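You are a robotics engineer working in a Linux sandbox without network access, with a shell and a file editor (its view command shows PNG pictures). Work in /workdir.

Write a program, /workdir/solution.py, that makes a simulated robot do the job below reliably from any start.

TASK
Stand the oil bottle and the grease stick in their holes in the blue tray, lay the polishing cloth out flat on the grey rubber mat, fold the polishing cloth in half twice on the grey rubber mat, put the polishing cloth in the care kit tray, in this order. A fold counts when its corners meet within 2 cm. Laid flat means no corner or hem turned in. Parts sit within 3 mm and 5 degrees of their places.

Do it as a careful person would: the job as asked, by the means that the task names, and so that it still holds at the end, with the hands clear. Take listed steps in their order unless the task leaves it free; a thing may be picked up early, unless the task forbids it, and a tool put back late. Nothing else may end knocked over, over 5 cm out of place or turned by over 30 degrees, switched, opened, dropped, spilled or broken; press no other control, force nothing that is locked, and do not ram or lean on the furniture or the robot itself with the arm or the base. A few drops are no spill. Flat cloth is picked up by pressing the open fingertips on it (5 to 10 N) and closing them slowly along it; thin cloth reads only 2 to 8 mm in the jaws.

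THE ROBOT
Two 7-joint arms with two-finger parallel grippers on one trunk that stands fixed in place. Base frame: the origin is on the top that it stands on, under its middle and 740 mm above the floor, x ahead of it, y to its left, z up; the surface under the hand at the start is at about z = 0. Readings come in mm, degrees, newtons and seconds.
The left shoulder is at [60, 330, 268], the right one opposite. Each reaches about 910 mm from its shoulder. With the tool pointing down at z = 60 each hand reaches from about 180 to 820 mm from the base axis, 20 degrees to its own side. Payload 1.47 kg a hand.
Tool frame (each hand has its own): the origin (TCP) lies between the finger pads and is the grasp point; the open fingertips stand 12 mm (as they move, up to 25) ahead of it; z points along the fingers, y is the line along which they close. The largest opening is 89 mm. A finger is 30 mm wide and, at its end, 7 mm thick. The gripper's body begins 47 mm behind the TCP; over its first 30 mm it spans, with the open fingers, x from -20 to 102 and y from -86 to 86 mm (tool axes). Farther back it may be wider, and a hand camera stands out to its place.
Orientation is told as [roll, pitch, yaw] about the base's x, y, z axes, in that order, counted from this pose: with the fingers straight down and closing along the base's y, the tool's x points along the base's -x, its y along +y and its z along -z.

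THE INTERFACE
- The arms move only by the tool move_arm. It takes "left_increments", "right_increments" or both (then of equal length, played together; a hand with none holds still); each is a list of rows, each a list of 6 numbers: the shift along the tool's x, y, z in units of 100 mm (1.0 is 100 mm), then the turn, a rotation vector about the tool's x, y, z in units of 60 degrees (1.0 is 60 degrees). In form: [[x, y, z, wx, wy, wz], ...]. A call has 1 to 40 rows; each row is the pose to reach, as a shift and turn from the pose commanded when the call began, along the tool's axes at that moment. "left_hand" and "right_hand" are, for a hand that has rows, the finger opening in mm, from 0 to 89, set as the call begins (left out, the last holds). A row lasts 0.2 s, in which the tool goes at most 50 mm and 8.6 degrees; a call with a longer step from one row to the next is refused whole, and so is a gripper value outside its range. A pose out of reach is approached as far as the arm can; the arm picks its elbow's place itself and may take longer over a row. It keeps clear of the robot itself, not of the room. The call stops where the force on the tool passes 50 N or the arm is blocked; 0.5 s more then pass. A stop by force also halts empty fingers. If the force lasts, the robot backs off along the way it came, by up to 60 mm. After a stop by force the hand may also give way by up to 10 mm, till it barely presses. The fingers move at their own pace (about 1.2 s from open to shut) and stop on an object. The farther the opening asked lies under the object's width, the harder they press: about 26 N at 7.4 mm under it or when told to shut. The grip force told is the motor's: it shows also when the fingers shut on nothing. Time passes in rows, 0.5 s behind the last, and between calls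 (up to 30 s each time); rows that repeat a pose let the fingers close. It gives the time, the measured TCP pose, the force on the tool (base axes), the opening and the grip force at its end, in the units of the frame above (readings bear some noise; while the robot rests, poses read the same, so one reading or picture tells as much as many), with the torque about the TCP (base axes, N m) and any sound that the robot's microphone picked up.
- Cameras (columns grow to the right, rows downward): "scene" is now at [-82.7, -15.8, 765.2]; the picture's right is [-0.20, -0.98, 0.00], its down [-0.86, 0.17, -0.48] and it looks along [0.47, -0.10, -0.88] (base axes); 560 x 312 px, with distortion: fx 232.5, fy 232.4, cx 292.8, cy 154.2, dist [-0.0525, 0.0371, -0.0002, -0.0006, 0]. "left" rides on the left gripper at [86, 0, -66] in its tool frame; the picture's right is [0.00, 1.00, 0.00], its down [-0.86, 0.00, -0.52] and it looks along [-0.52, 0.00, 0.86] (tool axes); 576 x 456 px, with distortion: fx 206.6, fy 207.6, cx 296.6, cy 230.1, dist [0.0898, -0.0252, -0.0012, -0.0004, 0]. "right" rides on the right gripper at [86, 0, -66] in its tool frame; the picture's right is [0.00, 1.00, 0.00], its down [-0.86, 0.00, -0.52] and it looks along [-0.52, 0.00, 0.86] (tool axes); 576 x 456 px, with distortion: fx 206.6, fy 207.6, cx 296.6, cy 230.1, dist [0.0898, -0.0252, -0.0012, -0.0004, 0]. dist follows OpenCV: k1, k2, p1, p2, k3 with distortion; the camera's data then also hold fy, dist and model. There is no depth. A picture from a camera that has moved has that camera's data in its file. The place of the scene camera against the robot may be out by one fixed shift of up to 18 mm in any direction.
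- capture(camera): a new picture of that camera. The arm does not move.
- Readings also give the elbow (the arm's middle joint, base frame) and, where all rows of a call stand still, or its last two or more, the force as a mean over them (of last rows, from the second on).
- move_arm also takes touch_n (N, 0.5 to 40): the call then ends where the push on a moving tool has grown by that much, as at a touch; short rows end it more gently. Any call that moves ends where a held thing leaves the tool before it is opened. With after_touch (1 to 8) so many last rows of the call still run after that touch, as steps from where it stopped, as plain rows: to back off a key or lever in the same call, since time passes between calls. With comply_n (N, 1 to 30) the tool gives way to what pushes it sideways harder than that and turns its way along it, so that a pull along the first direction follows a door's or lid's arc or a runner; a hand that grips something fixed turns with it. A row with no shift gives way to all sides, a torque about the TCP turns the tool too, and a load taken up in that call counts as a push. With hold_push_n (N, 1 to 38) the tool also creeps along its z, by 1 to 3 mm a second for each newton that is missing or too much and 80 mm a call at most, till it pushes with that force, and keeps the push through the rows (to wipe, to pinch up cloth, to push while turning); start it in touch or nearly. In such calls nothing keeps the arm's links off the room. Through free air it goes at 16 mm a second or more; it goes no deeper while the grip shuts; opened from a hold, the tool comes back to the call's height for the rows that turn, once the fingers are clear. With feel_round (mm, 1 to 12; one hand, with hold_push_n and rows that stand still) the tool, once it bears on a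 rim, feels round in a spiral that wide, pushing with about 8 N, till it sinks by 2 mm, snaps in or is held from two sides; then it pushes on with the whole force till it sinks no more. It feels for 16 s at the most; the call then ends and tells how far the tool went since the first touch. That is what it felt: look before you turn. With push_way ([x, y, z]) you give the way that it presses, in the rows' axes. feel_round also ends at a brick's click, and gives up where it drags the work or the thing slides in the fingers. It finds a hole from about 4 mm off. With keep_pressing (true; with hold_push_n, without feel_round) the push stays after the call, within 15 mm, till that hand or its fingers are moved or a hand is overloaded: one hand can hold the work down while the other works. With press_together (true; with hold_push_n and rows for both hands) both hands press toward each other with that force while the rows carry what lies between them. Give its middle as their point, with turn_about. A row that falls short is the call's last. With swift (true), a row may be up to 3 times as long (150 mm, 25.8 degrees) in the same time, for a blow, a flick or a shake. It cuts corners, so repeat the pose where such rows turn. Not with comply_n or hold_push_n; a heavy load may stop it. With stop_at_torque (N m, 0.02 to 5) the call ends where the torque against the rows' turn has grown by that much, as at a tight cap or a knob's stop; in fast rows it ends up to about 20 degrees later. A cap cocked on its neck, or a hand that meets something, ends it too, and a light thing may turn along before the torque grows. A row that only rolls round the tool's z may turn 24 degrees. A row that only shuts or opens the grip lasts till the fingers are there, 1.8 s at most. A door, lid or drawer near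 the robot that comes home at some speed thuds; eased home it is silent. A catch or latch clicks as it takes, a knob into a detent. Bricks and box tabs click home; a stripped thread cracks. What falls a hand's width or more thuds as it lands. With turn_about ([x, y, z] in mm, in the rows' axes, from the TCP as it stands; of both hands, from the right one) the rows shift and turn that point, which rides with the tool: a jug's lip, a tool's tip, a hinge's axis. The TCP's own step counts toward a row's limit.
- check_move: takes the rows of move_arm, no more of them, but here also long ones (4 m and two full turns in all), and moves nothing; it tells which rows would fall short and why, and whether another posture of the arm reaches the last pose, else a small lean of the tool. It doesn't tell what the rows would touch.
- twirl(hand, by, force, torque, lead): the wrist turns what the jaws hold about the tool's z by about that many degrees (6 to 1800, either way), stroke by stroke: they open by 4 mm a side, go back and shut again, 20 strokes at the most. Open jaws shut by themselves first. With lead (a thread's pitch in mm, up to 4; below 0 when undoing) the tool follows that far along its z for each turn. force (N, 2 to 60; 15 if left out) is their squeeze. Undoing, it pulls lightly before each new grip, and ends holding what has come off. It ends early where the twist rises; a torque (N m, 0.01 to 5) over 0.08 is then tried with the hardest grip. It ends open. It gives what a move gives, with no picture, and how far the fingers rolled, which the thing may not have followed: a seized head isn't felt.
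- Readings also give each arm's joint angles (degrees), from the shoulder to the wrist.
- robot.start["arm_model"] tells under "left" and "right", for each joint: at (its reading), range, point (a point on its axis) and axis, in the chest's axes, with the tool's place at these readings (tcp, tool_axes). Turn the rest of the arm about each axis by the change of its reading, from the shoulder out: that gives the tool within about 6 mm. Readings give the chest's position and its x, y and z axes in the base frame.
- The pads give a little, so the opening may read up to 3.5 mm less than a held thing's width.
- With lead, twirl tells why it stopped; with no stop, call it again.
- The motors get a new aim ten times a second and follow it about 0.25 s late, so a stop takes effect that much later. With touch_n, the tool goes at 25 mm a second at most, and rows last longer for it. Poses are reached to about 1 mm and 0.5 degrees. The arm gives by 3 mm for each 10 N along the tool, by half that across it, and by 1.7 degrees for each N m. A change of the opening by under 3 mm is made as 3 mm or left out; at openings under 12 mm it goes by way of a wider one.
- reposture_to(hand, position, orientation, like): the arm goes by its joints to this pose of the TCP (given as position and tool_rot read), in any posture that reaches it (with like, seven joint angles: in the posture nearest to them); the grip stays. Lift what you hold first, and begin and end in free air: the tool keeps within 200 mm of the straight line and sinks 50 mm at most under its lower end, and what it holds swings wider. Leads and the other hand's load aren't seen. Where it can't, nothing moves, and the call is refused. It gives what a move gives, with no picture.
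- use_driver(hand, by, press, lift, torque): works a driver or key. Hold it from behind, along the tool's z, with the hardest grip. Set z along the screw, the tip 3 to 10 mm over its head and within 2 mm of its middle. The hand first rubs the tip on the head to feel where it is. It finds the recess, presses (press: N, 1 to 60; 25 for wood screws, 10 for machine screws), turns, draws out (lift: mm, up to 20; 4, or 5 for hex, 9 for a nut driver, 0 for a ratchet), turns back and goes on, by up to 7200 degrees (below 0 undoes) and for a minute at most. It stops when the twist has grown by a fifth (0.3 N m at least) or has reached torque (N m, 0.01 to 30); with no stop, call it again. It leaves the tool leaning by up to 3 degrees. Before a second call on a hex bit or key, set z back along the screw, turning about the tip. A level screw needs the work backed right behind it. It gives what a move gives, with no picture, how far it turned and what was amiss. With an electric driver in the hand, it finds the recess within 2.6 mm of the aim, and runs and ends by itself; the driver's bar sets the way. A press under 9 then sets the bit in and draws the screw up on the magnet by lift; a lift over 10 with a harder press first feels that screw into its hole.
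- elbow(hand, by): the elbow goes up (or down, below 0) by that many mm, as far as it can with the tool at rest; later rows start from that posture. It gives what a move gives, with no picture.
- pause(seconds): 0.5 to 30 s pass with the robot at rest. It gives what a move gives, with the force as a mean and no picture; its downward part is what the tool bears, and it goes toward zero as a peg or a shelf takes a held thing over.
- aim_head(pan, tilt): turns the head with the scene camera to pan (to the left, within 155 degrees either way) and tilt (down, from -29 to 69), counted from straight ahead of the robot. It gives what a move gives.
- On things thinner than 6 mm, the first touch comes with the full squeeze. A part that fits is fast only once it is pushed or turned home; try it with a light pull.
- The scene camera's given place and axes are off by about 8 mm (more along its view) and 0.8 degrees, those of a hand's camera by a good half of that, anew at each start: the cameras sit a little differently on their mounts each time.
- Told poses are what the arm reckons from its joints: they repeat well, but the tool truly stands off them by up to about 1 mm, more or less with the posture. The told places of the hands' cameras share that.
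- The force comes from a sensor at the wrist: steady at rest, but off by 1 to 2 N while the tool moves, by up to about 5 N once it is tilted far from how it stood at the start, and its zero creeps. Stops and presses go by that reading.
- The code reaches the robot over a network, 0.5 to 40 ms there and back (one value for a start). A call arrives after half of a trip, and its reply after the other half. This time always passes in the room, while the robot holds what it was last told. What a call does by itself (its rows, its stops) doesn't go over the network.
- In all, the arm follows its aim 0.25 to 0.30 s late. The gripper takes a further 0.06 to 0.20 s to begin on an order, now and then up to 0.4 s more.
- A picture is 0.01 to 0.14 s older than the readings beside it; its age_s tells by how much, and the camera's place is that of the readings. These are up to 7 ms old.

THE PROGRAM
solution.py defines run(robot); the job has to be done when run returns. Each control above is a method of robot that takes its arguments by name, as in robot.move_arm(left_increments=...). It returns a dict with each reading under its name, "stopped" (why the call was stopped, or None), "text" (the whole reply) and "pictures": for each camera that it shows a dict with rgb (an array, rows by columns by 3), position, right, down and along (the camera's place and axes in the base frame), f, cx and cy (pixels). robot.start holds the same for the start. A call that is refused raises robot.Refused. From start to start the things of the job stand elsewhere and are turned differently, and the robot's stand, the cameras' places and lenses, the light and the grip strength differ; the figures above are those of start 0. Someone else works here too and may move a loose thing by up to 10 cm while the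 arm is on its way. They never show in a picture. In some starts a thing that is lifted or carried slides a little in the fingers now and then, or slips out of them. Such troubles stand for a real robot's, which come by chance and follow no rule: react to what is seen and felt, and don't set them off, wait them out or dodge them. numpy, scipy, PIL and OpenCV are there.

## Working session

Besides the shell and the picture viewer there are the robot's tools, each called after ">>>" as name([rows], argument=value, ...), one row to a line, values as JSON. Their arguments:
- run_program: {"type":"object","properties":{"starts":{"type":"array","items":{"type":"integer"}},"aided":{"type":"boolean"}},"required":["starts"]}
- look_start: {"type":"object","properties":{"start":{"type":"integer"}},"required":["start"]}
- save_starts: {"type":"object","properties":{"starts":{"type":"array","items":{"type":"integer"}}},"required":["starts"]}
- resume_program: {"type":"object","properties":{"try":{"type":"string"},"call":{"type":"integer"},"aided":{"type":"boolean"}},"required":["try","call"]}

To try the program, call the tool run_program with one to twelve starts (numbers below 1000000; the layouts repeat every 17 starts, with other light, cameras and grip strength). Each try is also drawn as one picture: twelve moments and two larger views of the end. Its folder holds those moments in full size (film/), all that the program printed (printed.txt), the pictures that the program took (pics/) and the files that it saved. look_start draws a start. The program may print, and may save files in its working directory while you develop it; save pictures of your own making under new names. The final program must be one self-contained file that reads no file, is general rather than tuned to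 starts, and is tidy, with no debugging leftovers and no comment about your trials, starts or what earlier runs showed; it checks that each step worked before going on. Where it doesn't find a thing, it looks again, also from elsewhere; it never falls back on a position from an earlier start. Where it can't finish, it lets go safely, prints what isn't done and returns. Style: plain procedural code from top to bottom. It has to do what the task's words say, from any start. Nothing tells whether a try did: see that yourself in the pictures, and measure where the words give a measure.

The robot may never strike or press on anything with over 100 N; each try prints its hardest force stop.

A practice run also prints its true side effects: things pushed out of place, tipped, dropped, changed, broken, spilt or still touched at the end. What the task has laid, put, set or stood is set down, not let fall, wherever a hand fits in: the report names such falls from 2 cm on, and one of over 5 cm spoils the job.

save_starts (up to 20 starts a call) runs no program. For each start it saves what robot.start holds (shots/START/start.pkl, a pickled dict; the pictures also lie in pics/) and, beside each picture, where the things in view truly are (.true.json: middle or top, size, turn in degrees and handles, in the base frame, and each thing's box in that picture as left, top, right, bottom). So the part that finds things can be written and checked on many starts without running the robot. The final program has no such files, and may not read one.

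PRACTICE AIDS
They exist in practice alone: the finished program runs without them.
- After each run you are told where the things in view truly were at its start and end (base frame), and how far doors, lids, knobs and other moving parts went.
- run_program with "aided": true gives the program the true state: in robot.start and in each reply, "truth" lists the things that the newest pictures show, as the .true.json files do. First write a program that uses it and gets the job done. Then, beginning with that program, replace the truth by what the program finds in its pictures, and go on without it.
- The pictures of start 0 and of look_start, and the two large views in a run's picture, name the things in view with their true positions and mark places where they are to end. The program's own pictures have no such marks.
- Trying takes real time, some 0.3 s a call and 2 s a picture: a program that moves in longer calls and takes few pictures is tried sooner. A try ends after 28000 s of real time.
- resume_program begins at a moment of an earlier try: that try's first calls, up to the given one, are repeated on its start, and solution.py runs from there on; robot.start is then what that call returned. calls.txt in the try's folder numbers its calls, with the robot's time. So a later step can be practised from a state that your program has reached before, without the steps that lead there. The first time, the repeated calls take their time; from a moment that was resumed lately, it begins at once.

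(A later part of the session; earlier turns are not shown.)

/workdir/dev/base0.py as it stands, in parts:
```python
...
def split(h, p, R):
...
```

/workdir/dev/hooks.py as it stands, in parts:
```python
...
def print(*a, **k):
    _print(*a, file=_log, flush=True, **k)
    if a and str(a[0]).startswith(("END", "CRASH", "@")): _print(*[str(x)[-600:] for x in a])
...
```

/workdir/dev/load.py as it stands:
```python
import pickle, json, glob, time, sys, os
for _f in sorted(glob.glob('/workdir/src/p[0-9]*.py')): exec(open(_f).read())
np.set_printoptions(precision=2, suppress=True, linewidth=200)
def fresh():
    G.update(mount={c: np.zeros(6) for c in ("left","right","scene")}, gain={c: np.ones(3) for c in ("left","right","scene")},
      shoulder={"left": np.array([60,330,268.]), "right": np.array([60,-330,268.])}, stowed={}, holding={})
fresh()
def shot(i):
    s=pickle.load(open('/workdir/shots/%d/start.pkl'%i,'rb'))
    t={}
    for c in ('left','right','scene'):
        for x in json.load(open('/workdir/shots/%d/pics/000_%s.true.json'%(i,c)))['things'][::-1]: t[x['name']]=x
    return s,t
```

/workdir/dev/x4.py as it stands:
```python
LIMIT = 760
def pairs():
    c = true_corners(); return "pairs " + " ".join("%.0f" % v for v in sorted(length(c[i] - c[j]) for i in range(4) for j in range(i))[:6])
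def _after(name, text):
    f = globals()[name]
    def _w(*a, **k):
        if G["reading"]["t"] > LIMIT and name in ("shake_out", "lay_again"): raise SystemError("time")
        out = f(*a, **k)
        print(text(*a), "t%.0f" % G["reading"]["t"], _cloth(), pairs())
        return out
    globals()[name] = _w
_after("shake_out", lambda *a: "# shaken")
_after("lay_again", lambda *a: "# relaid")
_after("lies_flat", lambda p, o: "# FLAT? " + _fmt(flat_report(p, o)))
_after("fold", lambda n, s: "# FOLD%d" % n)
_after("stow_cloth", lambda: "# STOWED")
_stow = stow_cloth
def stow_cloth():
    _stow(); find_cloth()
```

```bash
cd /workdir; for k in 0 1 2 3 4 5 6 7 8 9 10 11; do echo "=== $k"; grep -h "^# \|^Trouble\|^While\|^>> stretch" runs/051_start$k/log.txt | sed 's/(cpu.*//; s/>> stretch/ str/' | awk '{ if ($1=="str") {printf "%s ", $NF} else print }' | sed 's/C \[\[.*\]\] top/top/' | cut -c1-170; done
```

```text
=== 0
Trouble: the oil bottle has slid in the fingers
Trouble: the hole for the grease stick was not seen
# FLAT? None t258 top 68 open 0.29 pairs 122 124 154 162 201 201
312.37 239.73 247.15 # shaken t384 top 28 open 0.84 pairs 279 285 297 335 381 460
# FLAT? None t391 top 28 open 0.84 pairs 279 285 297 335 381 460
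286.85 # relaid t432 top 17 open 0.99 pairs 322 323 327 336 448 476
# FLAT? (1.00, [337.5 328.8 326.5 327.8], [ 6.6  7.3 11.1 22.5], -11.65) t439 top 17 open 0.99 pairs 322 323 327 336 448 476
# FLAT? (1.00, [335.2 331.6 333.5 332.6], [5.2 7.4 9.3 8.3], -10.14) t466 top 17 open 0.99 pairs 323 331 333 335 459 476
# FOLD1 t506 top 23 open 0.51 pairs 22 23 307 318 321 332
# FOLD2 t556 top 24 open 0.27 pairs 5 17 20 21 28 30
# STOWED t610 top 48 open 0.26 pairs 6 23 25 106 112 115
=== 1
# FLAT? None t168 top 66 open 0.29 pairs 123 128 150 186 207 211
330.25 Trouble: the right hand fell short of its aim
# FLAT? None t260 top 64 open 0.29 pairs 52 62 66 171 187 231
Trouble: the cloth is no longer where it was
# FLAT? None t301 top 57 open 0.24 pairs 44 61 69 83 116 151
Trouble: the right hand fell short of its aim
# FLAT? None t340 top 59 open 0.23 pairs 47 63 105 112 149 157
413.88 291.58 # shaken t435 top 23 open 0.97 pairs 314 330 336 337 465 466
# FLAT? (0.99, [316.4 322.3 336.7 336.2], [4.8 5.9 9.6 5.4], -9.00) t442 top 23 open 0.97 pairs 314 330 336 337 465 466
# FLAT? (0.99, [316.4 322.3 336.7 336.2], [4.8 5.9 9.6 5.4], -9.00) t442 top 23 open 0.97 pairs 314 330 336 337 465 466
# FOLD1 t482 top 35 open 0.50 pairs 6 25 312 318 334 340
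# FOLD2 t531 top 21 open 0.26 pairs 3 17 19 27 28 28
# STOWED t582 top 22 open 0.25 pairs 8 15 18 20 26 28
=== 2
# FLAT? None t166 top 70 open 0.30 pairs 103 120 160 194 202 214
351.94 256.93 # shaken t266 top 15 open 0.98 pairs 284 300 336 337 410 473
# FLAT? None t273 top 15 open 0.98 pairs 284 300 336 337 410 473
# FLAT? None t280 top 15 open 0.98 pairs 284 300 336 337 410 473
304.21 # relaid t317 top 12 open 1.00 pairs 329 330 330 337 460 477
# FLAT? (1.01, [327.  331.3 339.3 334.1], [ 7.8  6.6  2.6 19.5], -7.05) t325 top 12 open 1.00 pairs 329 330 330 337 460 477
# FLAT? (1.02, [331.2 333.2 337.5 339.7], [5.9 9.5 4.3 9.7], -6.21) t352 top 12 open 1.00 pairs 330 335 337 337 470 477
# FOLD1 t396 top 20 open 0.51 pairs 3 22 332 335 337 339
Trouble: the left hand fell short of its aim
# FLAT? (0.45, [159.7 304.7 185.4 247.9], [12.4  6.8 12.5 30.3], 41.14) t452 top 44 open 0.46 pairs 20 47 220 228 237 248
170.29 289.87 # shaken t549 top 45 open 0.48 pairs 21 227 233 243 318 332
# FLAT? None t562 top 45 open 0.48 pairs 21 227 233 243 318 332
304.14 267.76 # shaken t663 top 39 open 0.37 pairs 136 143 176 179 275 311
# FLAT? None t677 top 39 open 0.37 pairs 136 143 176 179 275 311
197.29 263.80 # shaken t776 top 35 open 0.84 pairs 265 288 293 319 393 429
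# FLAT? (0.86, [305.7 304.5 319.4 311.9], [ 9.2 26.5 17.9 14.8], 0.39) t782 top 35 open 0.84 pairs 265 288 293 319 393 429
=== 3
# FLAT? None t172 top 63 open 0.34 pairs 128 129 171 172 210 219
306.17 236.15 226.83 234.31 # shaken t344 top 30 open 0.83 pairs 269 287 296 308 376 442
# FLAT? None t353 top 30 open 0.83 pairs 269 287 296 308 376 442
333.22 270.67 # shaken t453 top 25 open 0.97 pairs 309 318 320 320 428 468
# FLAT? None t461 top 25 open 0.97 pairs 309 318 320 320 428 468
# FLAT? None t462 top 25 open 0.97 pairs 309 318 320 320 428 468
Trouble: the right hand lost its hold
# FLAT? None t510 top 35 open 0.34 pairs 82 108 145 189 226 331
243.67 263.22 # shaken t606 top 39 open 0.76 pairs 217 275 285 315 366 406
# FLAT? None t616 top 39 open 0.76 pairs 217 275 285 315 366 406
274.12 # relaid t656 top 27 open 0.79 pairs 233 261 274 313 357 407
# FLAT? None t664 top 27 open 0.79 pairs 233 261 274 313 357 407
354.08 292.22 # shaken t762 top 20 open 0.97 pairs 316 329 330 332 454 470
# FLAT? (1.00, [338.2 331.5 334.9 317.6], [ 7.5  9.7  4.8 14.5], -9.22) t770 top 20 open 0.97 pairs 316 329 330 332 454 470
# FLAT? (1.00, [338.3 332.4 334.9 318.2], [ 7.8  8.8  4.  14.2], -9.07) t771 top 20 open 0.97 pairs 316 329 330 332 454 470
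=== 4
# FLAT? None t166 top 66 open 0.32 pairs 116 123 166 198 204 230
330.53 277.88 # shaken t258 top 10 open 1.00 pairs 332 334 336 337 467 479
# FLAT? (1.02, [337.5 332.9 330.1 333.8], [5.3 4.8 7.7 5.3], -14.95) t265 top 10 open 1.00 pairs 332 334 336 337 467 479
# FLAT? (1.02, [337.5 332.9 330.1 333.8], [5.3 4.8 7.7 5.3], -14.95) t265 top 10 open 1.00 pairs 332 334 336 337 467 479
# FOLD1 t306 top 20 open 0.50 pairs 8 9 332 335 335 337
Trouble: the cloth does not lie as it should
# FLAT? (0.51, [164.  337.3 156.6 354.1], [11.8 11.5  5.7  3.9], -12.68) t314 top 20 open 0.50 pairs 8 9 332 335 335 337
Trouble: the right hand lost its hold
# FLAT? None t363 top 45 open 0.28 pairs 15 17 110 116 127 133
257.86 258.48 # shaken t458 top 56 open 0.49 pairs 21 256 269 301 309 317
# FLAT? None t473 top 56 open 0.49 pairs 21 256 269 301 309 317
314.76 340.25 296.23 # shaken t608 top 34 open 0.53 pairs 129 198 269 270 326 328
# FLAT? None t616 top 34 open 0.53 pairs 129 198 269 270 326 328
386.10 272.50 # shaken t712 top 16 open 0.99 pairs 324 326 331 333 460 468
# FLAT? (1.01, [333.9 331.5 337.8 326.6], [ 6.7  7.1  6.  13.8], -10.82) t720 top 16 open 0.99 pairs 324 326 331 333 460 468
# FLAT? (1.01, [333.7 330.2 332.8 324.9], [ 4.1 12.6  6.5 11.2], -10.15) t735 top 13 open 0.99 pairs 321 329 331 333 461 468
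269.71 # relaid t779 top 14 open 1.00 pairs 325 333 335 336 461 478
# FLAT? (1.02, [337.  334.  330.7 333.4], [18.7  4.2 12.6  7.5], -6.48) t786 top 14 open 1.00 pairs 325 333 335 336 461 478
# FLAT? (1.02, [335.7 338.8 337.5 334. ], [11.7  4.7  8.4 10.9], -7.22) t812 top 12 open 1.00 pairs 333 334 335 336 469 477
# FOLD1 t851 top 15 open 0.52 pairs 3 33 310 311 332 332
# FOLD2 t897 top 26 open 0.27 pairs 6 8 10 29 36 39
# STOWED t945 top 51 open 0.27 pairs 3 46 49 105 107 132
=== 5
Trouble: the grease stick has slid in the fingers
# FLAT? (0.30, [190.8 178.  213.5 136.8], [35.1 19.4 32.3 18.4], 194.64) t181 top 61 open 0.30 pairs 122 130 162 187 210 220
349.61 Trouble: the right hand fell short of its aim
# FLAT? None t278 top 69 open 0.22 pairs 94 103 141 176 187 220
243.45 396.88 251.26 # shaken t402 top 33 open 0.93 pairs 304 306 332 334 440 461
# FLAT? (0.94, [339.1 306.5 322.8 332.3], [9.9 4.3 8.2 3. ], -11.01) t408 top 33 open 0.93 pairs 304 306 332 334 440 461
# FLAT? (0.94, [338.8 306.9 323.2 332.2], [9.8 3.9 8.3 4.1], -10.18) t410 top 33 open 0.93 pairs 304 306 332 334 440 461
288.26 # relaid t448 top 18 open 0.99 pairs 328 329 333 334 458 478
# FLAT? (1.02, [336.5 335.4 338.8 334.8], [ 9.8  7.1 10.6  6.7], -11.05) t456 top 18 open 0.99 pairs 328 329 333 334 458 478
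# FLAT? (1.02, [336.5 335.4 338.8 334.8], [ 9.8  7.1 10.6  6.7], -11.05) t456 top 18 open 0.99 pairs 328 329 333 334 458 478
# FOLD1 t513 top 15 open 0.51 pairs 8 10 332 333 334 335
Trouble: the left hand fell short of its aim
# FLAT? (0.38, [159.8 242.2 161.  260.3], [21.6 19.1  5.9  6.6], -24.85) t563 top 42 open 0.38 pairs 15 19 184 189 193 200
240.23 256.22 # shaken t656 top 34 open 0.89 pairs 250 303 331 336 419 438
# FLAT? (0.90, [283.3 302.2 338.9 335.8], [ 7.  27.2  5.9  7.8], -8.18) t662 top 33 open 0.89 pairs 249 304 331 336 419 438
285.83 # relaid t701 top 11 open 1.00 pairs 332 332 333 335 468 474
# FLAT? (1.03, [338.  336.3 338.2 334.6], [ 8.3  5.6  5.  11.2], -8.97) t709 top 11 open 1.00 pairs 332 332 333 335 468 474
# FLAT? (1.03, [338.  336.3 338.2 334.6], [ 8.3  5.6  5.  11.2], -8.97) t709 top 11 open 1.00 pairs 332 332 333 335 468 474
# FOLD1 t747 top 20 open 0.52 pairs 6 16 329 330 334 336
# FOLD2 t794 top 36 open 0.42 pairs 5 149 152 243 267 269
Trouble: the cloth does not lie as it should
# FLAT? None t813 top 36 open 0.42 pairs 5 149 152 243 267 269
=== 6
Trouble: the oil bottle has slid in the fingers
# FLAT? None t191 top 68 open 0.30 pairs 111 114 159 175 198 204
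309.54 267.58 # shaken t290 top 27 open 0.96 pairs 303 311 314 334 430 462
# FLAT? (0.99, [313.6 333.1 305.1 330.6], [ 4.5  8.7 13.2  6.6], 3.83) t296 top 27 open 0.96 pairs 303 311 314 334 430 462
# FLAT? (0.99, [317.  336.1 306.3 329.7], [ 5.1  7.6 14.5  6.1], 7.22) t311 top 23 open 0.97 pairs 303 314 315 333 433 462
296.52 # relaid t351 top 11 open 1.00 pairs 330 332 333 334 465 474
# FLAT? (1.03, [338.5 335.2 333.8 336.6], [18.3  6.1  8.   6.5], -11.86) t359 top 11 open 1.00 pairs 330 332 333 334 465 474
# FLAT? (1.03, [340.9 333.3 332.8 340.1], [11.   6.1 13.9  9. ], -12.44) t373 top 11 open 1.00 pairs 330 334 335 337 470 474
279.49 # relaid t419 top 16 open 0.98 pairs 309 316 331 337 444 469
# FLAT? None t426 top 16 open 0.98 pairs 309 316 331 337 444 469
# FLAT? None t428 top 16 open 0.98 pairs 309 316 331 337 444 469
284.03 # relaid t470 top 15 open 1.00 pairs 317 324 328 334 446 475
# FLAT? (1.02, [332.3 326.8 330.2 338. ], [23.5  9.1 16.6  7.5], -8.19) t478 top 15 open 1.00 pairs 317 324 328 334 446 475
# FLAT? (1.02, [337.1 328.5 336.9 339.6], [11.6  7.2  8.2 10.6], -8.32) t517 top 10 open 1.00 pairs 328 333 336 338 469 474
# FOLD1 t557 top 20 open 0.51 pairs 6 12 325 326 329 330
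# FOLD2 t604 top 39 open 0.28 pairs 7 14 21 45 55 61
# STOWED t652 top 38 open 0.26 pairs 6 14 19 95 96 103
=== 7
Trouble: the oil bottle has slid in the fingers
# FLAT? None t195 top 71 open 0.29 pairs 85 129 170 215 231 231
293.80 239.81 356.59 253.75 # shaken t358 top 37 open 0.40 pairs 86 178 220 252 281 282
# FLAT? None t365 top 37 open 0.40 pairs 86 178 220 252 281 282
342.51 253.03 # shaken t461 top 35 open 0.95 pairs 294 298 322 331 437 440
# FLAT? (0.98, [311.4 318.  324.8 318.9], [14.2 15.7 22.5  3.9], -4.41) t468 top 35 open 0.95 pairs 294 298 322 331 437 440
# FLAT? (1.00, [317.1 330.1 336.  332.1], [18.2  7.  11.8  3.5], 0.66) t516 top 30 open 0.97 pairs 298 304 330 333 439 454
277.84 # relaid t555 top 16 open 1.00 pairs 310 318 331 334 444 469
# FLAT? (1.03, [335.4 316.9 339.3 335.5], [ 4.3 25.4  6.7  6.2], -0.85) t562 top 16 open 1.00 pairs 310 318 331 334 444 469
# FLAT? (1.02, [332.9 324.7 335.9 334.6], [ 3.9 24.6  8.5  4.8], -1.29) t579 top 16 open 1.00 pairs 312 321 331 334 448 469
282.44 # relaid t618 top 17 open 1.00 pairs 318 330 331 332 457 470
# FLAT? (1.03, [333.9 333.4 333.2 336.2], [ 8.7  5.5 22.   7.9], -10.13) t624 top 17 open 1.00 pairs 318 330 331 332 457 470
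# FLAT? (1.03, [333.6 333.1 339.1 336.1], [ 9.5  6.9 17.   7.8], -9.17) t643 top 17 open 1.00 pairs 323 330 332 334 463 470
282.25 # relaid t683 top 17 open 1.00 pairs 323 324 327 331 459 463
# FLAT? (1.03, [328.9 326.5 340.9 336.5], [ 9.2 12.8 16.6  7.4], -13.72) t691 top 17 open 1.00 pairs 323 324 327 331 459 463
# FLAT? (1.02, [330.4 332.5 339.1 336.1], [ 8.8  4.8 14.5  6.9], -12.38) t720 top 17 open 1.00 pairs 327 330 331 333 465 469
281.29 # relaid t760 top 17 open 1.00 pairs 324 327 330 332 463 466
# FLAT? (1.02, [332.2 334.3 339.4 336.2], [ 9.1  7.9 15.6  7.6], -14.43) t767 top 17 open 1.00 pairs 324 327 330 332 463 466
# FLAT? (1.01, [331.6 333.2 336.9 336. ], [ 9.9  7.6 14.2  6.9], -12.48) t786 top 17 open 1.00 pairs 326 327 330 334 465 466
=== 8
# FLAT? None t165 top 56 open 0.29 pairs 85 111 185 200 218 242
273.77 264.50 # shaken t267 top 34 open 0.84 pairs 286 294 299 328 417 436
# FLAT? (0.85, [307.9 316.2 301.5 333.8], [11.2  9.9 27.   7.5], -26.11) t274 top 34 open 0.84 pairs 286 294 299 328 417 436
280.19 # relaid t314 top 16 open 1.00 pairs 324 326 333 335 456 476
# FLAT? (1.03, [337.  339.6 334.7 336.4], [ 8.3 10.  11.2  3.3], -6.03) t320 top 16 open 1.00 pairs 324 326 333 335 456 476
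# FLAT? (1.03, [337.  339.6 334.7 336.4], [ 8.3 10.  11.2  3.3], -6.03) t320 top 16 open 1.00 pairs 324 326 333 335 456 476
# FOLD1 t368 top 21 open 0.51 pairs 10 16 328 329 335 337
# FOLD2 t416 top 37 open 0.27 pairs 13 20 26 28 45 46
Trouble: the cloth does not lie as it should
# FLAT? None t432 top 37 open 0.27 pairs 13 20 26 28 45 46
97.67 Trouble: the arm was stopped: stopped in row 3 (right hand): the force on the tool passed its limit at 50 N (the readings are from after the stop) (hand on the othe
# FLAT? None t510 top 60 open 0.21 pairs 42 53 94 113 164 206
Trouble: the arm was stopped: stopped in row 5 (right hand): the force on the tool passed its limit at 55 N (the readings are from after the stop) (hand on the other arm)
While letting go: the arm was stopped: stopped in row 3 (right hand): the force on the tool passed its limit at 50 N (the readings are from after the stop) (hand on the o
Trouble: the arm was stopped: stopped in row 2 (right hand): the force on the tool passed its limit at 50 N (the readings are from after the stop); the commanded pose is 
# FLAT? None t557 top 61 open 0.19 pairs 12 19 29 35 47 65
Trouble: the right hand fell short of its aim
While letting go: the arm was stopped: stopped in row 2 (left hand): the force on the tool passed its limit at 67 N (the readings are from after the stop) (hand on the ot
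While letting go: the right hand fell short of its aim
Trouble: the left hand fell short of its aim
Trouble: the arm was stopped: stopped in row 3 (right hand): the force on the tool passed its limit at 50 N (the readings are from after the stop); the commanded pose is 
# FLAT? None t602 top 59 open 0.25 pairs 24 71 76 86 150 160
277.46 277.50 # shaken t702 top 44 open 0.54 pairs 70 235 254 272 324 325
# FLAT? None t716 top 44 open 0.54 pairs 70 235 254 272 324 325
371.13 271.14 # shaken t818 top 32 open 0.96 pairs 277 318 330 332 411 474
# FLAT? None t826 top 32 open 0.96 pairs 277 318 330 332 411 474
# FLAT? (0.99, [334.2 339.3 335.1 304.5], [10.3 14.7  5.   5. ], -9.08) t834 top 32 open 0.96 pairs 277 318 330 332 411 474
=== 9
# FLAT? None t168 top 70 open 0.29 pairs 76 119 139 150 155 186
Trouble: the cloth is no longer where it was
# FLAT? None t184 top 70 open 0.29 pairs 76 119 139 150 155 186
308.45 272.10 # shaken t281 top 28 open 0.91 pairs 299 307 317 334 419 468
# FLAT? (0.92, [293.7 324.9 317.2 332.3], [ 4.9 18.7 24.4  3.2], -4.25) t288 top 28 open 0.91 pairs 299 307 317 334 419 468
# FLAT? (0.92, [292.6 314.3 332.1 332.8], [ 4.9 17.5 28.   3.4], -6.96) t323 top 26 open 0.91 pairs 304 305 315 334 417 470
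286.59 # relaid t364 top 16 open 0.99 pairs 331 334 337 338 467 480
# FLAT? (1.02, [340.  335.9 336.9 335.3], [12.6  2.2  6.1  6.9], -2.93) t371 top 16 open 0.99 pairs 331 334 337 338 467 480
# FLAT? (1.02, [340.6 334.8 336.6 334.7], [8.2 1.9 9.3 8.7], -2.94) t386 top 16 open 0.99 pairs 332 334 338 338 468 480
# FOLD1 t426 top 20 open 0.49 pairs 8 20 329 329 330 330
# FOLD2 t475 top 31 open 0.27 pairs 8 11 19 28 35 46
# STOWED t530 top 68 open 0.32 pairs 21 70 159 179 182 203
=== 10
# FLAT? None t167 top 56 open 0.31 pairs 79 121 190 220 226 237
335.96 268.89 # shaken t264 top 14 open 0.98 pairs 314 331 332 333 453 473
# FLAT? (0.99, [315.7 330.5 333.5 336.2], [8.5 7.5 4.2 5.4], -10.13) t271 top 14 open 0.98 pairs 314 331 332 333 453 473
# FLAT? (0.99, [315.7 330.5 333.5 336.2], [8.5 7.5 4.2 5.4], -10.13) t271 top 14 open 0.98 pairs 314 331 332 333 453 473
# FOLD1 t314 top 24 open 0.53 pairs 28 34 288 313 314 338
# FOLD2 t361 top 32 open 0.32 pairs 5 40 44 104 106 107
Trouble: the cloth does not lie as it should
# FLAT? (0.32, [215.3 159.3 191.8 166. ], [ 5.   6.4 12.3  5.9], -24.46) t374 top 32 open 0.32 pairs 5 40 44 104 106 107
Trouble: the right hand fell short of its aim
# FLAT? None t416 top 40 open 0.26 pairs 27 28 33 55 73 86
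137.27 Trouble: the left hand lost its hold
# FLAT? None t502 top 59 open 0.22 pairs 17 33 50 131 138 139
272.07 219.70 301.20 # shaken t630 top 34 open 0.57 pairs 104 172 241 287 312 384
# FLAT? None t637 top 34 open 0.57 pairs 104 172 241 287 312 384
351.33 242.13 271.41 # shaken t773 top 72 open 0.74 pairs 190 267 329 333 339 418
# FLAT? None t781 top 44 open 0.74 pairs 190 261 282 326 330 406
=== 11
# FLAT? None t166 top 62 open 0.28 pairs 97 120 162 189 193 224
295.40 276.72 # shaken t264 top 15 open 0.98 pairs 329 329 333 333 460 477
# FLAT? (1.00, [336.  329.7 331.4 324.9], [ 5.2  8.7 11.9  6. ], 8.71) t271 top 15 open 0.98 pairs 329 329 333 333 460 477
# FLAT? (1.00, [333.9 331.6 330.  327.6], [6.3 6.4 5.2 3.9], 7.67) t291 top 16 open 0.98 pairs 329 330 333 333 460 477
286.24 # relaid t331 top 18 open 0.99 pairs 322 322 337 337 451 480
# FLAT? (1.03, [316.6 336.9 335.4 340.2], [21.1  4.2  4.6  5.1], -12.55) t338 top 18 open 0.99 pairs 322 322 337 337 451 480
# FLAT? (1.03, [336.6 336.7 336.9 336.7], [ 8.5  8.2 10.1  4.5], -11.77) t362 top 10 open 1.00 pairs 334 337 337 337 471 480
# FOLD1 t404 top 34 open 0.48 pairs 30 48 283 285 308 310
Trouble: the cloth does not lie as it should
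# FLAT? (0.48, [165.6 306.6 166.7 309.3], [24.4  5.6 22.1 11.7], -20.76) t413 top 33 open 0.48 pairs 30 48 283 285 308 310
384.59 263.34 # shaken t521 top 36 open 0.84 pairs 236 287 306 330 400 416
# FLAT? (0.85, [290.1 277.6 335.  311.3], [ 9.  34.7  4.7 15.2], -13.33) t528 top 36 open 0.84 pairs 236 287 306 330 400 416
295.21 # relaid t573 top 15 open 1.00 pairs 312 315 326 330 434 472
# FLAT? (1.01, [336.8 333.  317.5 333.3], [13.8  5.  20.4  6.5], -10.06) t580 top 15 open 1.00 pairs 312 315 326 330 434 472
# FLAT? (1.01, [338.7 331.5 318.1 336.7], [ 9.6  4.3 25.1  8.7], -10.37) t616 top 11 open 1.00 pairs 314 316 334 335 445 472
284.38 # relaid t659 top 17 open 1.00 pairs 325 331 333 335 459 477
# FLAT? (1.02, [333.8 330.8 337.2 330.5], [ 5.9 16.2  5.3  8.1], -11.13) t667 top 17 open 1.00 pairs 325 331 333 335 459 477
# FLAT? (1.03, [340.1 336.2 337.4 331.3], [ 6.4 12.9  5.9  8.1], -10.99) t691 top 12 open 1.00 pairs 331 335 335 336 469 476
278.28 # relaid t730 top 13 open 1.00 pairs 330 332 332 337 465 477
# FLAT? (1.03, [338.2 335.8 336.5 331.3], [ 6.  12.   5.3  8.6], -10.58) t738 top 13 open 1.00 pairs 330 332 332 337 465 477
# FLAT? (1.03, [338.2 335.8 336.5 331.3], [ 6.  12.   5.3  8.6], -10.58) t738 top 13 open 1.00 pairs 330 332 332 337 465 477
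# FOLD1 t778 top 21 open 0.52 pairs 8 20 325 329 333 337
# FOLD2 t827 top 21 open 0.28 pairs 8 19 20 27 35 42
# STOWED t882 top 25 open 0.27 pairs 11 18 24 34 39 47
```

```bash
cd /workdir; cat > dev/an1.py <<'EOF'
# fold breakdown from logs
import re,sys,glob,json,numpy as np
def way(a): return np.array([np.cos(np.radians(a)),np.sin(np.radians(a))])
def C(l):
    m=re.search(r'C (\[\[.*?\]\])',l); return np.array(json.loads(m.group(1)),float) if m else None
def hands(l): return {h:np.array(p.split(),float) for h,p in re.findall(r'\| ([lr]) \[([^\]]*)\]',l)}
for d in sys.argv[2:]:
    L=open(d+'/log.txt').read().split('\n')
    for i,l in enumerate(L):
        if not l.startswith('>> fold (%s'%sys.argv[1]): continue
        j=max(k for k in range(i) if L[k].startswith('>> plan_fold'))
        seg=L[j:i]; txt=' '.join(seg[:5]); m=re.search(r'\}, (-?1), \[([^\]]*)\], (-?\d+)\)',txt); side,f=int(m.group(1)),int(m.group(3))
        B=np.c_[side*way(f),way(f+90)]
        lc=[k for k,x in enumerate(seg) if x.startswith('>> lower_corner')]
        seen=[np.array(re.search(r'-> \[([^\]]*)\]',seg[k]).group(1).split(),float) for k in lc]
        out=[x for x in seg[:lc[0]] if 'carry_hem' in x][-1]; c=C(out)
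        pin=[x for x in seg if 'move_arm<pinch' in x][-1]; cp=C(pin); hp=hands(pin)
        back=[x for x in seg[lc[1]:] if 'carry_hem' in x][-1]; rel=[x for x in seg if 'release' in x][-1]; fin=[x for x in seg if 'move_arm<smooth' in x][-1]
        low=np.argsort(c[:,2])[:2]; top=np.argsort(c[:,2])[2:]
        print(d[5:],'side',side,'f',f, 'gaps',re.findall(r' g([\d.]+)/',out))
        loc=lambda p,o: '(%4.0f %4.0f z%2.0f)'%(*((p[:2]-o[:2])@B),p[2] if len(p)>2 else 0)
        if sys.argv[1]=='1':
            for n,h in enumerate('lr'):
                lo=low[np.argmin(np.linalg.norm(c[low,:2]-seen[n],axis=1))]; hb=hands(back)[h]; t=top[np.argmin(np.linalg.norm(C(back)[top,:2]-hb[:2],axis=1))]
                print('   ',h,'tipz in pinch %2d'%cp[t,2],'| lower true',loc(c[lo],seen[n]),'end',loc(C(fin)[lo],seen[n]),'| hand',loc(hb,seen[n]),'top rel',loc(C(rel)[t],seen[n]),'end',loc(C(fin)[t],seen[n]))
        else:
            n=np.argmin([np.linalg.norm(c[low,:2].mean(0)-s) for s in seen]); o=seen[n]; hb=hands(back)['lr'[n]]
            c0=C([x for x in seg if 'move_arm<pinch' in x][0]); 
            print('    before: held pair d %.0f, low pair d %.0f; in pinch z'%(np.linalg.norm(np.diff(c0[top],axis=0)),np.linalg.norm(np.diff(c0[low],axis=0))),cp[top,2],'held d %.0f'%np.linalg.norm(np.diff(c[top],axis=0)),'lr'[n],'hand',loc(hb,o))
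            print('    lower',*[loc(c[k],o) for k in low],'end',*[loc(C(fin)[k],o) for k in low]); print('    top  ',*[loc(C(rel)[k],o) for k in top],'end',*[loc(C(fin)[k],o) for k in top])
EOF
python3 dev/an1.py 1 runs/051_start*; python3 dev/an1.py 2 runs/051_start*
```

```text
051_start0 side 1 f -45 gaps ['1.4', '2.2']
    l tipz in pinch 14 | lower true (  -3    2 z 4) end (  -5    3 z 4) | hand (  27  -28 z52) top rel (  15  -15 z18) end (  11  -11 z12)
    r tipz in pinch 19 | lower true (  14   -1 z13) end (  13   -2 z13) | hand (  29   25 z53) top rel (  -3   15 z12) end (  -7   10 z11)
051_start1 side -1 f -45 gaps ['2.1', '2.7']
    l tipz in pinch  8 | lower true (   1    2 z 4) end (   1    2 z 4) | hand (  31  -31 z53) top rel (  11  -15 z 6) end (   1   -4 z 6)
    r tipz in pinch 17 | lower true (   5    4 z 4) end (   5    4 z 4) | hand (  26   34 z53) top rel (  19   17 z47) end (  -3  -19 z10)
051_start10 side 1 f -45 gaps ['2.2', '1.9']
    l tipz in pinch  4 | lower true (   5    5 z 4) end (   2    7 z 4) | hand (  29  -33 z53) top rel (  24  -20 z 5) end (  24  -19 z 5)
    r tipz in pinch  4 | lower true (  -8  -11 z 4) end ( -11  -11 z 4) | hand (  29   31 z52) top rel (  10   25 z12) end (   3   13 z 9)
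051_start11 side 1 f -45 gaps ['2.0', '2.4']
    l tipz in pinch 15 | lower true (  36    6 z 4) end (  41    2 z 4) | hand (  28   -2 z54) top rel (  12   11 z35) end (   0   26 z12)
    r tipz in pinch  8 | lower true (  -2   -2 z 4) end (  -2   -2 z 4) | hand (  28    5 z53) top rel (  25  -13 z 4) end (  29   -1 z 6)
051_start11 side 1 f -45 gaps ['2.9', '2.0']
    l tipz in pinch 13 | lower true (   2    3 z 7) end (   1    2 z 6) | hand (  27  -26 z54) top rel (  18   -2 z10) end (   7    6 z 9)
    r tipz in pinch 19 | lower true (  23   -2 z23) end (  16   -8 z15) | hand (  29   25 z52) top rel (   1    7 z20) end (  -1   -0 z19)
051_start2 side 1 f -45 gaps ['1.9', '1.9']
    l tipz in pinch  6 | lower true (  -3    3 z 4) end (  -2    3 z 4) | hand (  29  -20 z53) top rel (  11   -5 z 6) end (   0    6 z 4)
    r tipz in pinch  4 | lower true (  33   -0 z31) end (  23  -18 z11) | hand (  28   21 z53) top rel (  11    7 z29) end (   3  -14 z 4)
051_start4 side -1 f -45 gaps ['2.5', '2.1']
    l tipz in pinch 11 | lower true (  -1    1 z 6) end (  -1    1 z 6) | hand (  26  -31 z53) top rel (  10  -18 z17) end (  -2   -1 z13)
    r tipz in pinch  4 | lower true (  -3   -4 z 4) end (  -0   -4 z 4) | hand (  30   27 z54) top rel (  15   10 z30) end (  -9   -6 z 4)
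051_start4 side 1 f -45 gaps ['2.9', '2.5']
    l tipz in pinch  6 | lower true (   0    2 z 8) end (   1    3 z 9) | hand (  28  -28 z52) top rel (  14  -13 z31) end (   0    3 z12)
    r tipz in pinch  5 | lower true (  -0   -3 z 4) end (  -1   -4 z 4) | hand (  28   28 z52) top rel (  20   13 z 6) end (  23   19 z 5)
051_start5 side 1 f -45 gaps ['2.1', '2.9']
    l tipz in pinch 17 | lower true (  -9    5 z 4) end ( -11    6 z 4) | hand (  29  -27 z54) top rel (  11  -15 z33) end ( -11    4 z14)
    r tipz in pinch 14 | lower true (  -0   -4 z 4) end (  -0   -4 z 4) | hand (  26   30 z53) top rel (  14    7 z13) end (   5   -3 z 9)
051_start5 side 1 f -45 gaps ['2.9', '2.9']
    l tipz in pinch  4 | lower true (  13    7 z13) end (  13   11 z 4) | hand (  29  -23 z53) top rel (  15   -5 z29) end (   0    5 z11)
    r tipz in pinch 14 | lower true (   2   -5 z 5) end (   2   -5 z 4) | hand (  27   26 z54) top rel (  11    4 z13) end (   2   -6 z10)
051_start6 side 1 f -45 gaps ['2.5', '2.8']
    l tipz in pinch  4 | lower true (   6    2 z 9) end (   6    5 z 4) | hand (  29  -22 z53) top rel (  15   -5 z29) end (  -4    5 z 9)
    r tipz in pinch  6 | lower true (  -1   -2 z 4) end (  -1   -2 z 4) | hand (  28   23 z53) top rel (  15    4 z 6) end (   3   -6 z 4)
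051_start8 side 1 f -45 gaps ['2.4', '2.4']
    l tipz in pinch 13 | lower true (  -7    5 z 4) end (  -7    5 z 4) | hand (  27  -27 z53) top rel (   8   -4 z14) end (  -1    6 z12)
    r tipz in pinch 19 | lower true (  19  -10 z 4) end (  17  -18 z 4) | hand (  30   23 z53) top rel (  16    8 z37) end (   4  -10 z 6)
051_start9 side 1 f -45 gaps ['2.1', '2.1']
    l tipz in pinch  4 | lower true (  25   -0 z24) end (  13   12 z 8) | hand (  29  -23 z54) top rel (  15   -6 z30) end (  -7   13 z 4)
    r tipz in pinch  5 | lower true (   6   -6 z 4) end (   6   -6 z 4) | hand (  28   24 z54) top rel (  10    3 z10) end (  -2   -5 z 4)
051_start0 side 1 f 15 gaps ['2.9', '3.6']
    before: held pair d 22, low pair d 22; in pinch z [20. 33.] held d 23 l hand (  41  -14 z53)
    lower (   7    1 z 4) (   3    5 z 9) end (   6    1 z 4) (   3    5 z 5)
    top   (  -2  -22 z18) (  15  -21 z43) end (  -8  -22 z12) (  -8   -7 z18)
051_start1 side 1 f 15 gaps ['2.7', '3.6']
    before: held pair d 26, low pair d 6; in pinch z [ 4. 11.] held d 22 r hand (  35   25 z53)
    lower (  -5    2 z 4) (  11   -5 z 9) end (  -7    2 z 4) (  10   -6 z 5)
    top   (  13   24 z 7) (  21    9 z41) end (  11   22 z 7) (  -6   -1 z 6)
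051_start10 side 1 f 15 gaps ['3.7', '11.1']
    before: held pair d 26, low pair d 34; in pinch z [ 3. 19.] held d 21 l hand (  35  -27 z53)
    lower (   4    2 z 6) ( -29  -96 z14) end (   4    2 z 4) ( -29  -96 z14)
    top   (   9   -6 z 6) (  35  -19 z 9) end (   2    6 z 6) (  40  -16 z 8)
051_start11 side 1 f 15 gaps ['3.3', '2.9']
    before: held pair d 20, low pair d 8; in pinch z [26. 33.] held d 28 l hand (  42  -10 z53)
    lower (  13    9 z 4) (   8    6 z11) end (  14   11 z 4) (   9    7 z 9)
    top   (   5  -30 z27) (  22  -17 z44) end (  -6  -24 z16) (  -4   -4 z19)
051_start4 side 1 f 15 gaps ['3.2', '2.9']
    before: held pair d 33, low pair d 3; in pinch z [ 4. 20.] held d 18 l hand (  38  -22 z54)
    lower (  -0    1 z 5) ( -13  -30 z12) end (  -0    1 z 4) ( -21  -32 z 4)
    top   (  15   -7 z 8) (  16  -19 z41) end (   2   -4 z 6) (  -4   -8 z 4)
051_start5 side 1 f 15 gaps ['12.3', '2.5']
    before: held pair d 6, low pair d 16; in pinch z [4. 6.] held d 108 l hand (  36  -24 z54)
    lower (   5    3 z 9) ( -54 -258 z13) end (   5    3 z 8) ( -53 -257 z12)
    top   ( 125  -92 z 5) (  14   -1 z 9) end ( 124  -92 z 5) (  10    4 z10)
051_start6 side 1 f 15 gaps ['3.1', '2.8']
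    before: held pair d 6, low pair d 12; in pinch z [20. 22.] held d 23 l hand (  35  -26 z52)
    lower ( -21  -45 z 4) (   2    3 z 9) end ( -25  -45 z 7) (   3    3 z 7)
    top   (  11  -22 z48) (  23   -8 z38) end (  -9   -2 z 4) (  10    5 z 8)
051_start8 side 1 f 15 gaps ['2.8', '3.2']
    before: held pair d 16, low pair d 10; in pinch z [7. 4.] held d 24 l hand (  37  -22 z53)
    lower ( -13  -27 z 6) (  13    8 z15) end (  -8  -22 z 4) (  21   13 z10)
    top   (  20  -10 z39) (   5  -24 z16) end (  -2   -3 z 4) (   3  -28 z 6)
051_start9 side 1 f 15 gaps ['2.9', '3.9']
    before: held pair d 8, low pair d 20; in pinch z [ 8. 11.] held d 6 l hand (  37  -23 z53)
    lower ( -14  -40 z 4) (   5    3 z10) end ( -15  -38 z 4) (   5    3 z 8)
    top   (  17  -16 z30) (  16  -17 z48) end (   0   -7 z 7) (  -3  -13 z 4)
```

```bash
cd /workdir
python3 dev/tv2.py 4 180 1.1 $(for k in 0 1 2 3 4 5 6 7 8 9 10 11; do ls runs/051_start$k/v*look_at_cloth-find_cloth*.pkl | head -1; done)
```

```text
(no output)
```

View /workdir/tmp/a.png

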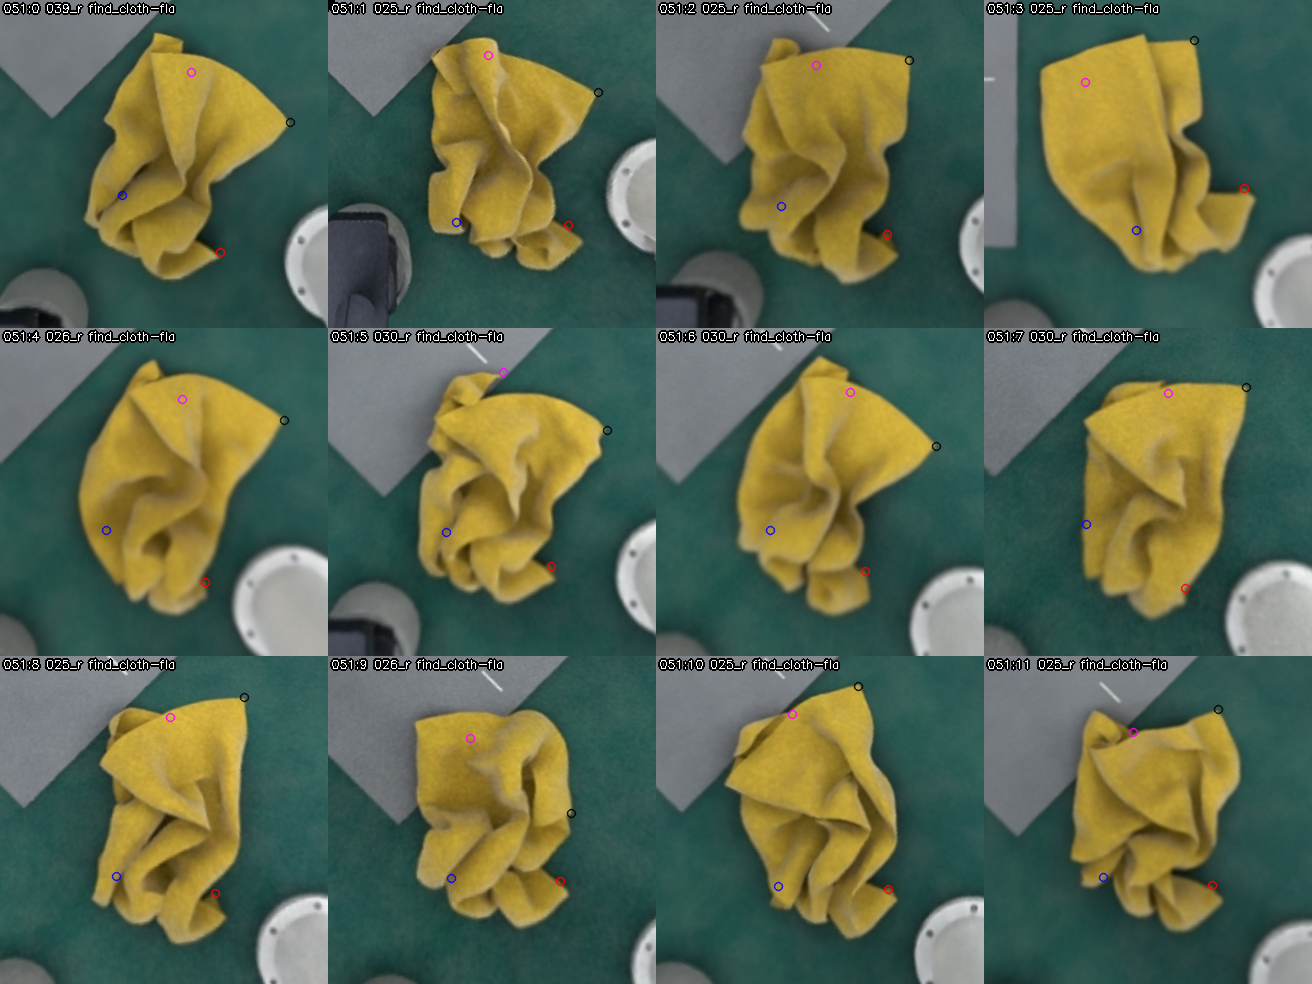

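```bash
cd /workdir; sed -n 30,40p src/p3_cloth.py; grep -n "capture" runs/051_start4/calls.txt | awk '{print}' | sed -n 28,48p | cut -c1-100; ls runs/051_start4/v0[23]*.pkl; grep -n "PIC\|^# " runs/051_start4/log.txt | sed -n 26,48p | cut -c1-90
```

```text
def press_and_slide(grips, depth, gaps, push, above, stack=0):
    """Come down on the cloth, and work the outer finger through these gaps while the inner one keeps its place."""
    move({hand: [jaws_pose(hand, grip, depth, gaps[0], ground_height(grip[0] + depth * grip[1]) + above + rise, stack)
                 for rise in (45, 16, 0)] for hand, grip in grips.items()}, step=25)
    stay(grips, 3 + int(above / 3), hold_push_n=push)
    for before, gap in itertools.pairwise(gaps):
        z = {hand: fingertips(hand)[2] + TIP - tips_ahead(before) for hand in grips}
        play({hand: [jaws_pose(hand, grip, depth, opening, z[hand], stack) for opening in ((before + gap) / 2, gap)]
              for hand, grip in grips.items()}, gap, hold_push_n=push)

94:94 189.3 s capture
96:96 191.3 s capture
110:110 218.6 s capture
112:112 221.4 s capture
139:139 265.2 s capture
141:141 266.4 s capture
143:143 273.9 s capture
144:144 274.0 s capture
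154:154 290.4 s capture
155:155 290.5 s capture
171:171 313.0 s capture
173:173 314.2 s capture
175:175 317.7 s capture
185:185 339.9 s capture
187:187 341.9 s capture
199:199 361.0 s capture
201:201 363.4 s capture
203:203 366.6 s capture
212:212 388.1 s capture
214:214 389.8 s capture
228:228 416.3 s capture
runs/051_start4/v020_l_find_tray-stow_part.pkl
runs/051_start4/v021_l_take_part-insert_part-stow_par.pkl
runs/051_start4/v022_l_insert_part-stow_part-worked.pkl
runs/051_start4/v023_l_seat_part-insert_part-stow_par.pkl
runs/051_start4/v024_l_stow_part-worked.pkl
runs/051_start4/v025_s_survey-find_cloth-flatten.pkl
runs/051_start4/v026_r_look_at_cloth-find_cloth-flatt.pkl
runs/051_start4/v027_r_pinch-pinch_edge-shake_out-fla.pkl
runs/051_start4/v028_l_look_at_cloth-pinch_tip-shake_.pkl
runs/051_start4/v029_l_pinch-pinch_tip-shake_out-flat.pkl
runs/051_start4/v030_r_look_at_cloth-pinch_tip-shake_.pkl
runs/051_start4/v031_r_pinch-pinch_tip-shake_out-flat.pkl
runs/051_start4/v032_l_look_at_cloth-find_cloth-flatt.pkl
runs/051_start4/v033_l_look_at_cloth-find_cloth-folde.pkl
runs/051_start4/v034_l_pinch-fold-see_to_cloth-worked.pkl
runs/051_start4/v035_r_pinch-fold-see_to_cloth-worked.pkl
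runs/051_start4/v036_l_lower_corner-fold-see_to_cloth.pkl
runs/051_start4/v037_r_lower_corner-fold-see_to_cloth.pkl
runs/051_start4/v038_l_look_at_cloth-find_cloth-folde.pkl
runs/051_start4/v039_l_look_at_cloth-find_cloth-flatt.pkl
99:  PIC v026_r_look_at_cloth-find_cloth-flatt
100:# FLAT? None t166 C [[85,-235,1],[143,-126,1],[287,-209,1],[263,-322,1]] top 66 open 0
102:  PIC v027_r_pinch-pinch_edge-shake_out-fla
114:  PIC v028_l_look_at_cloth-pinch_tip-shake_
116:  PIC v029_l_pinch-pinch_tip-shake_out-flat
134:  PIC v030_r_look_at_cloth-pinch_tip-shake_
136:  PIC v031_r_pinch-pinch_tip-shake_out-flat
164:# shaken t258 C [[506,247,4],[732,4,10],[496,-232,4],[265,12,8]] top 10 open 1.00 pair
170:  PIC v032_l_look_at_cloth-find_cloth-flatt
171:# FLAT? (1.02, [337.5 332.9 330.1 333.8], [5.3 4.8 7.7 5.3], -14.95) t265 C [[506,247,
172:# FLAT? (1.02, [337.5 332.9 330.1 333.8], [5.3 4.8 7.7 5.3], -14.95) t265 C [[506,247,
175:  PIC v033_l_look_at_cloth-find_cloth-folde
185:  PIC v034_l_pinch-fold-see_to_cloth-worked
187:  PIC v035_r_pinch-fold-see_to_cloth-worked
199:  PIC v036_l_lower_corner-fold-see_to_cloth
201:  PIC v037_r_lower_corner-fold-see_to_cloth
215:# FOLD1 t306 C [[627,142,6],[626,139,13],[412,-118,4],[407,-110,4]] top 20 open 0.50 p
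221:  PIC v038_l_look_at_cloth-find_cloth-folde
226:  PIC v039_l_look_at_cloth-find_cloth-flatt
227:# FLAT? (0.51, [164.  337.3 156.6 354.1], [11.8 11.5  5.7  3.9], -12.68) t314 C [[627,
229:  PIC v040_l_pinch-pinch_edge-shake_out-fla
242:  PIC v041_r_look_at_cloth-pinch_tip-shake_
244:  PIC v042_r_pinch-pinch_tip-shake_out-flat
```

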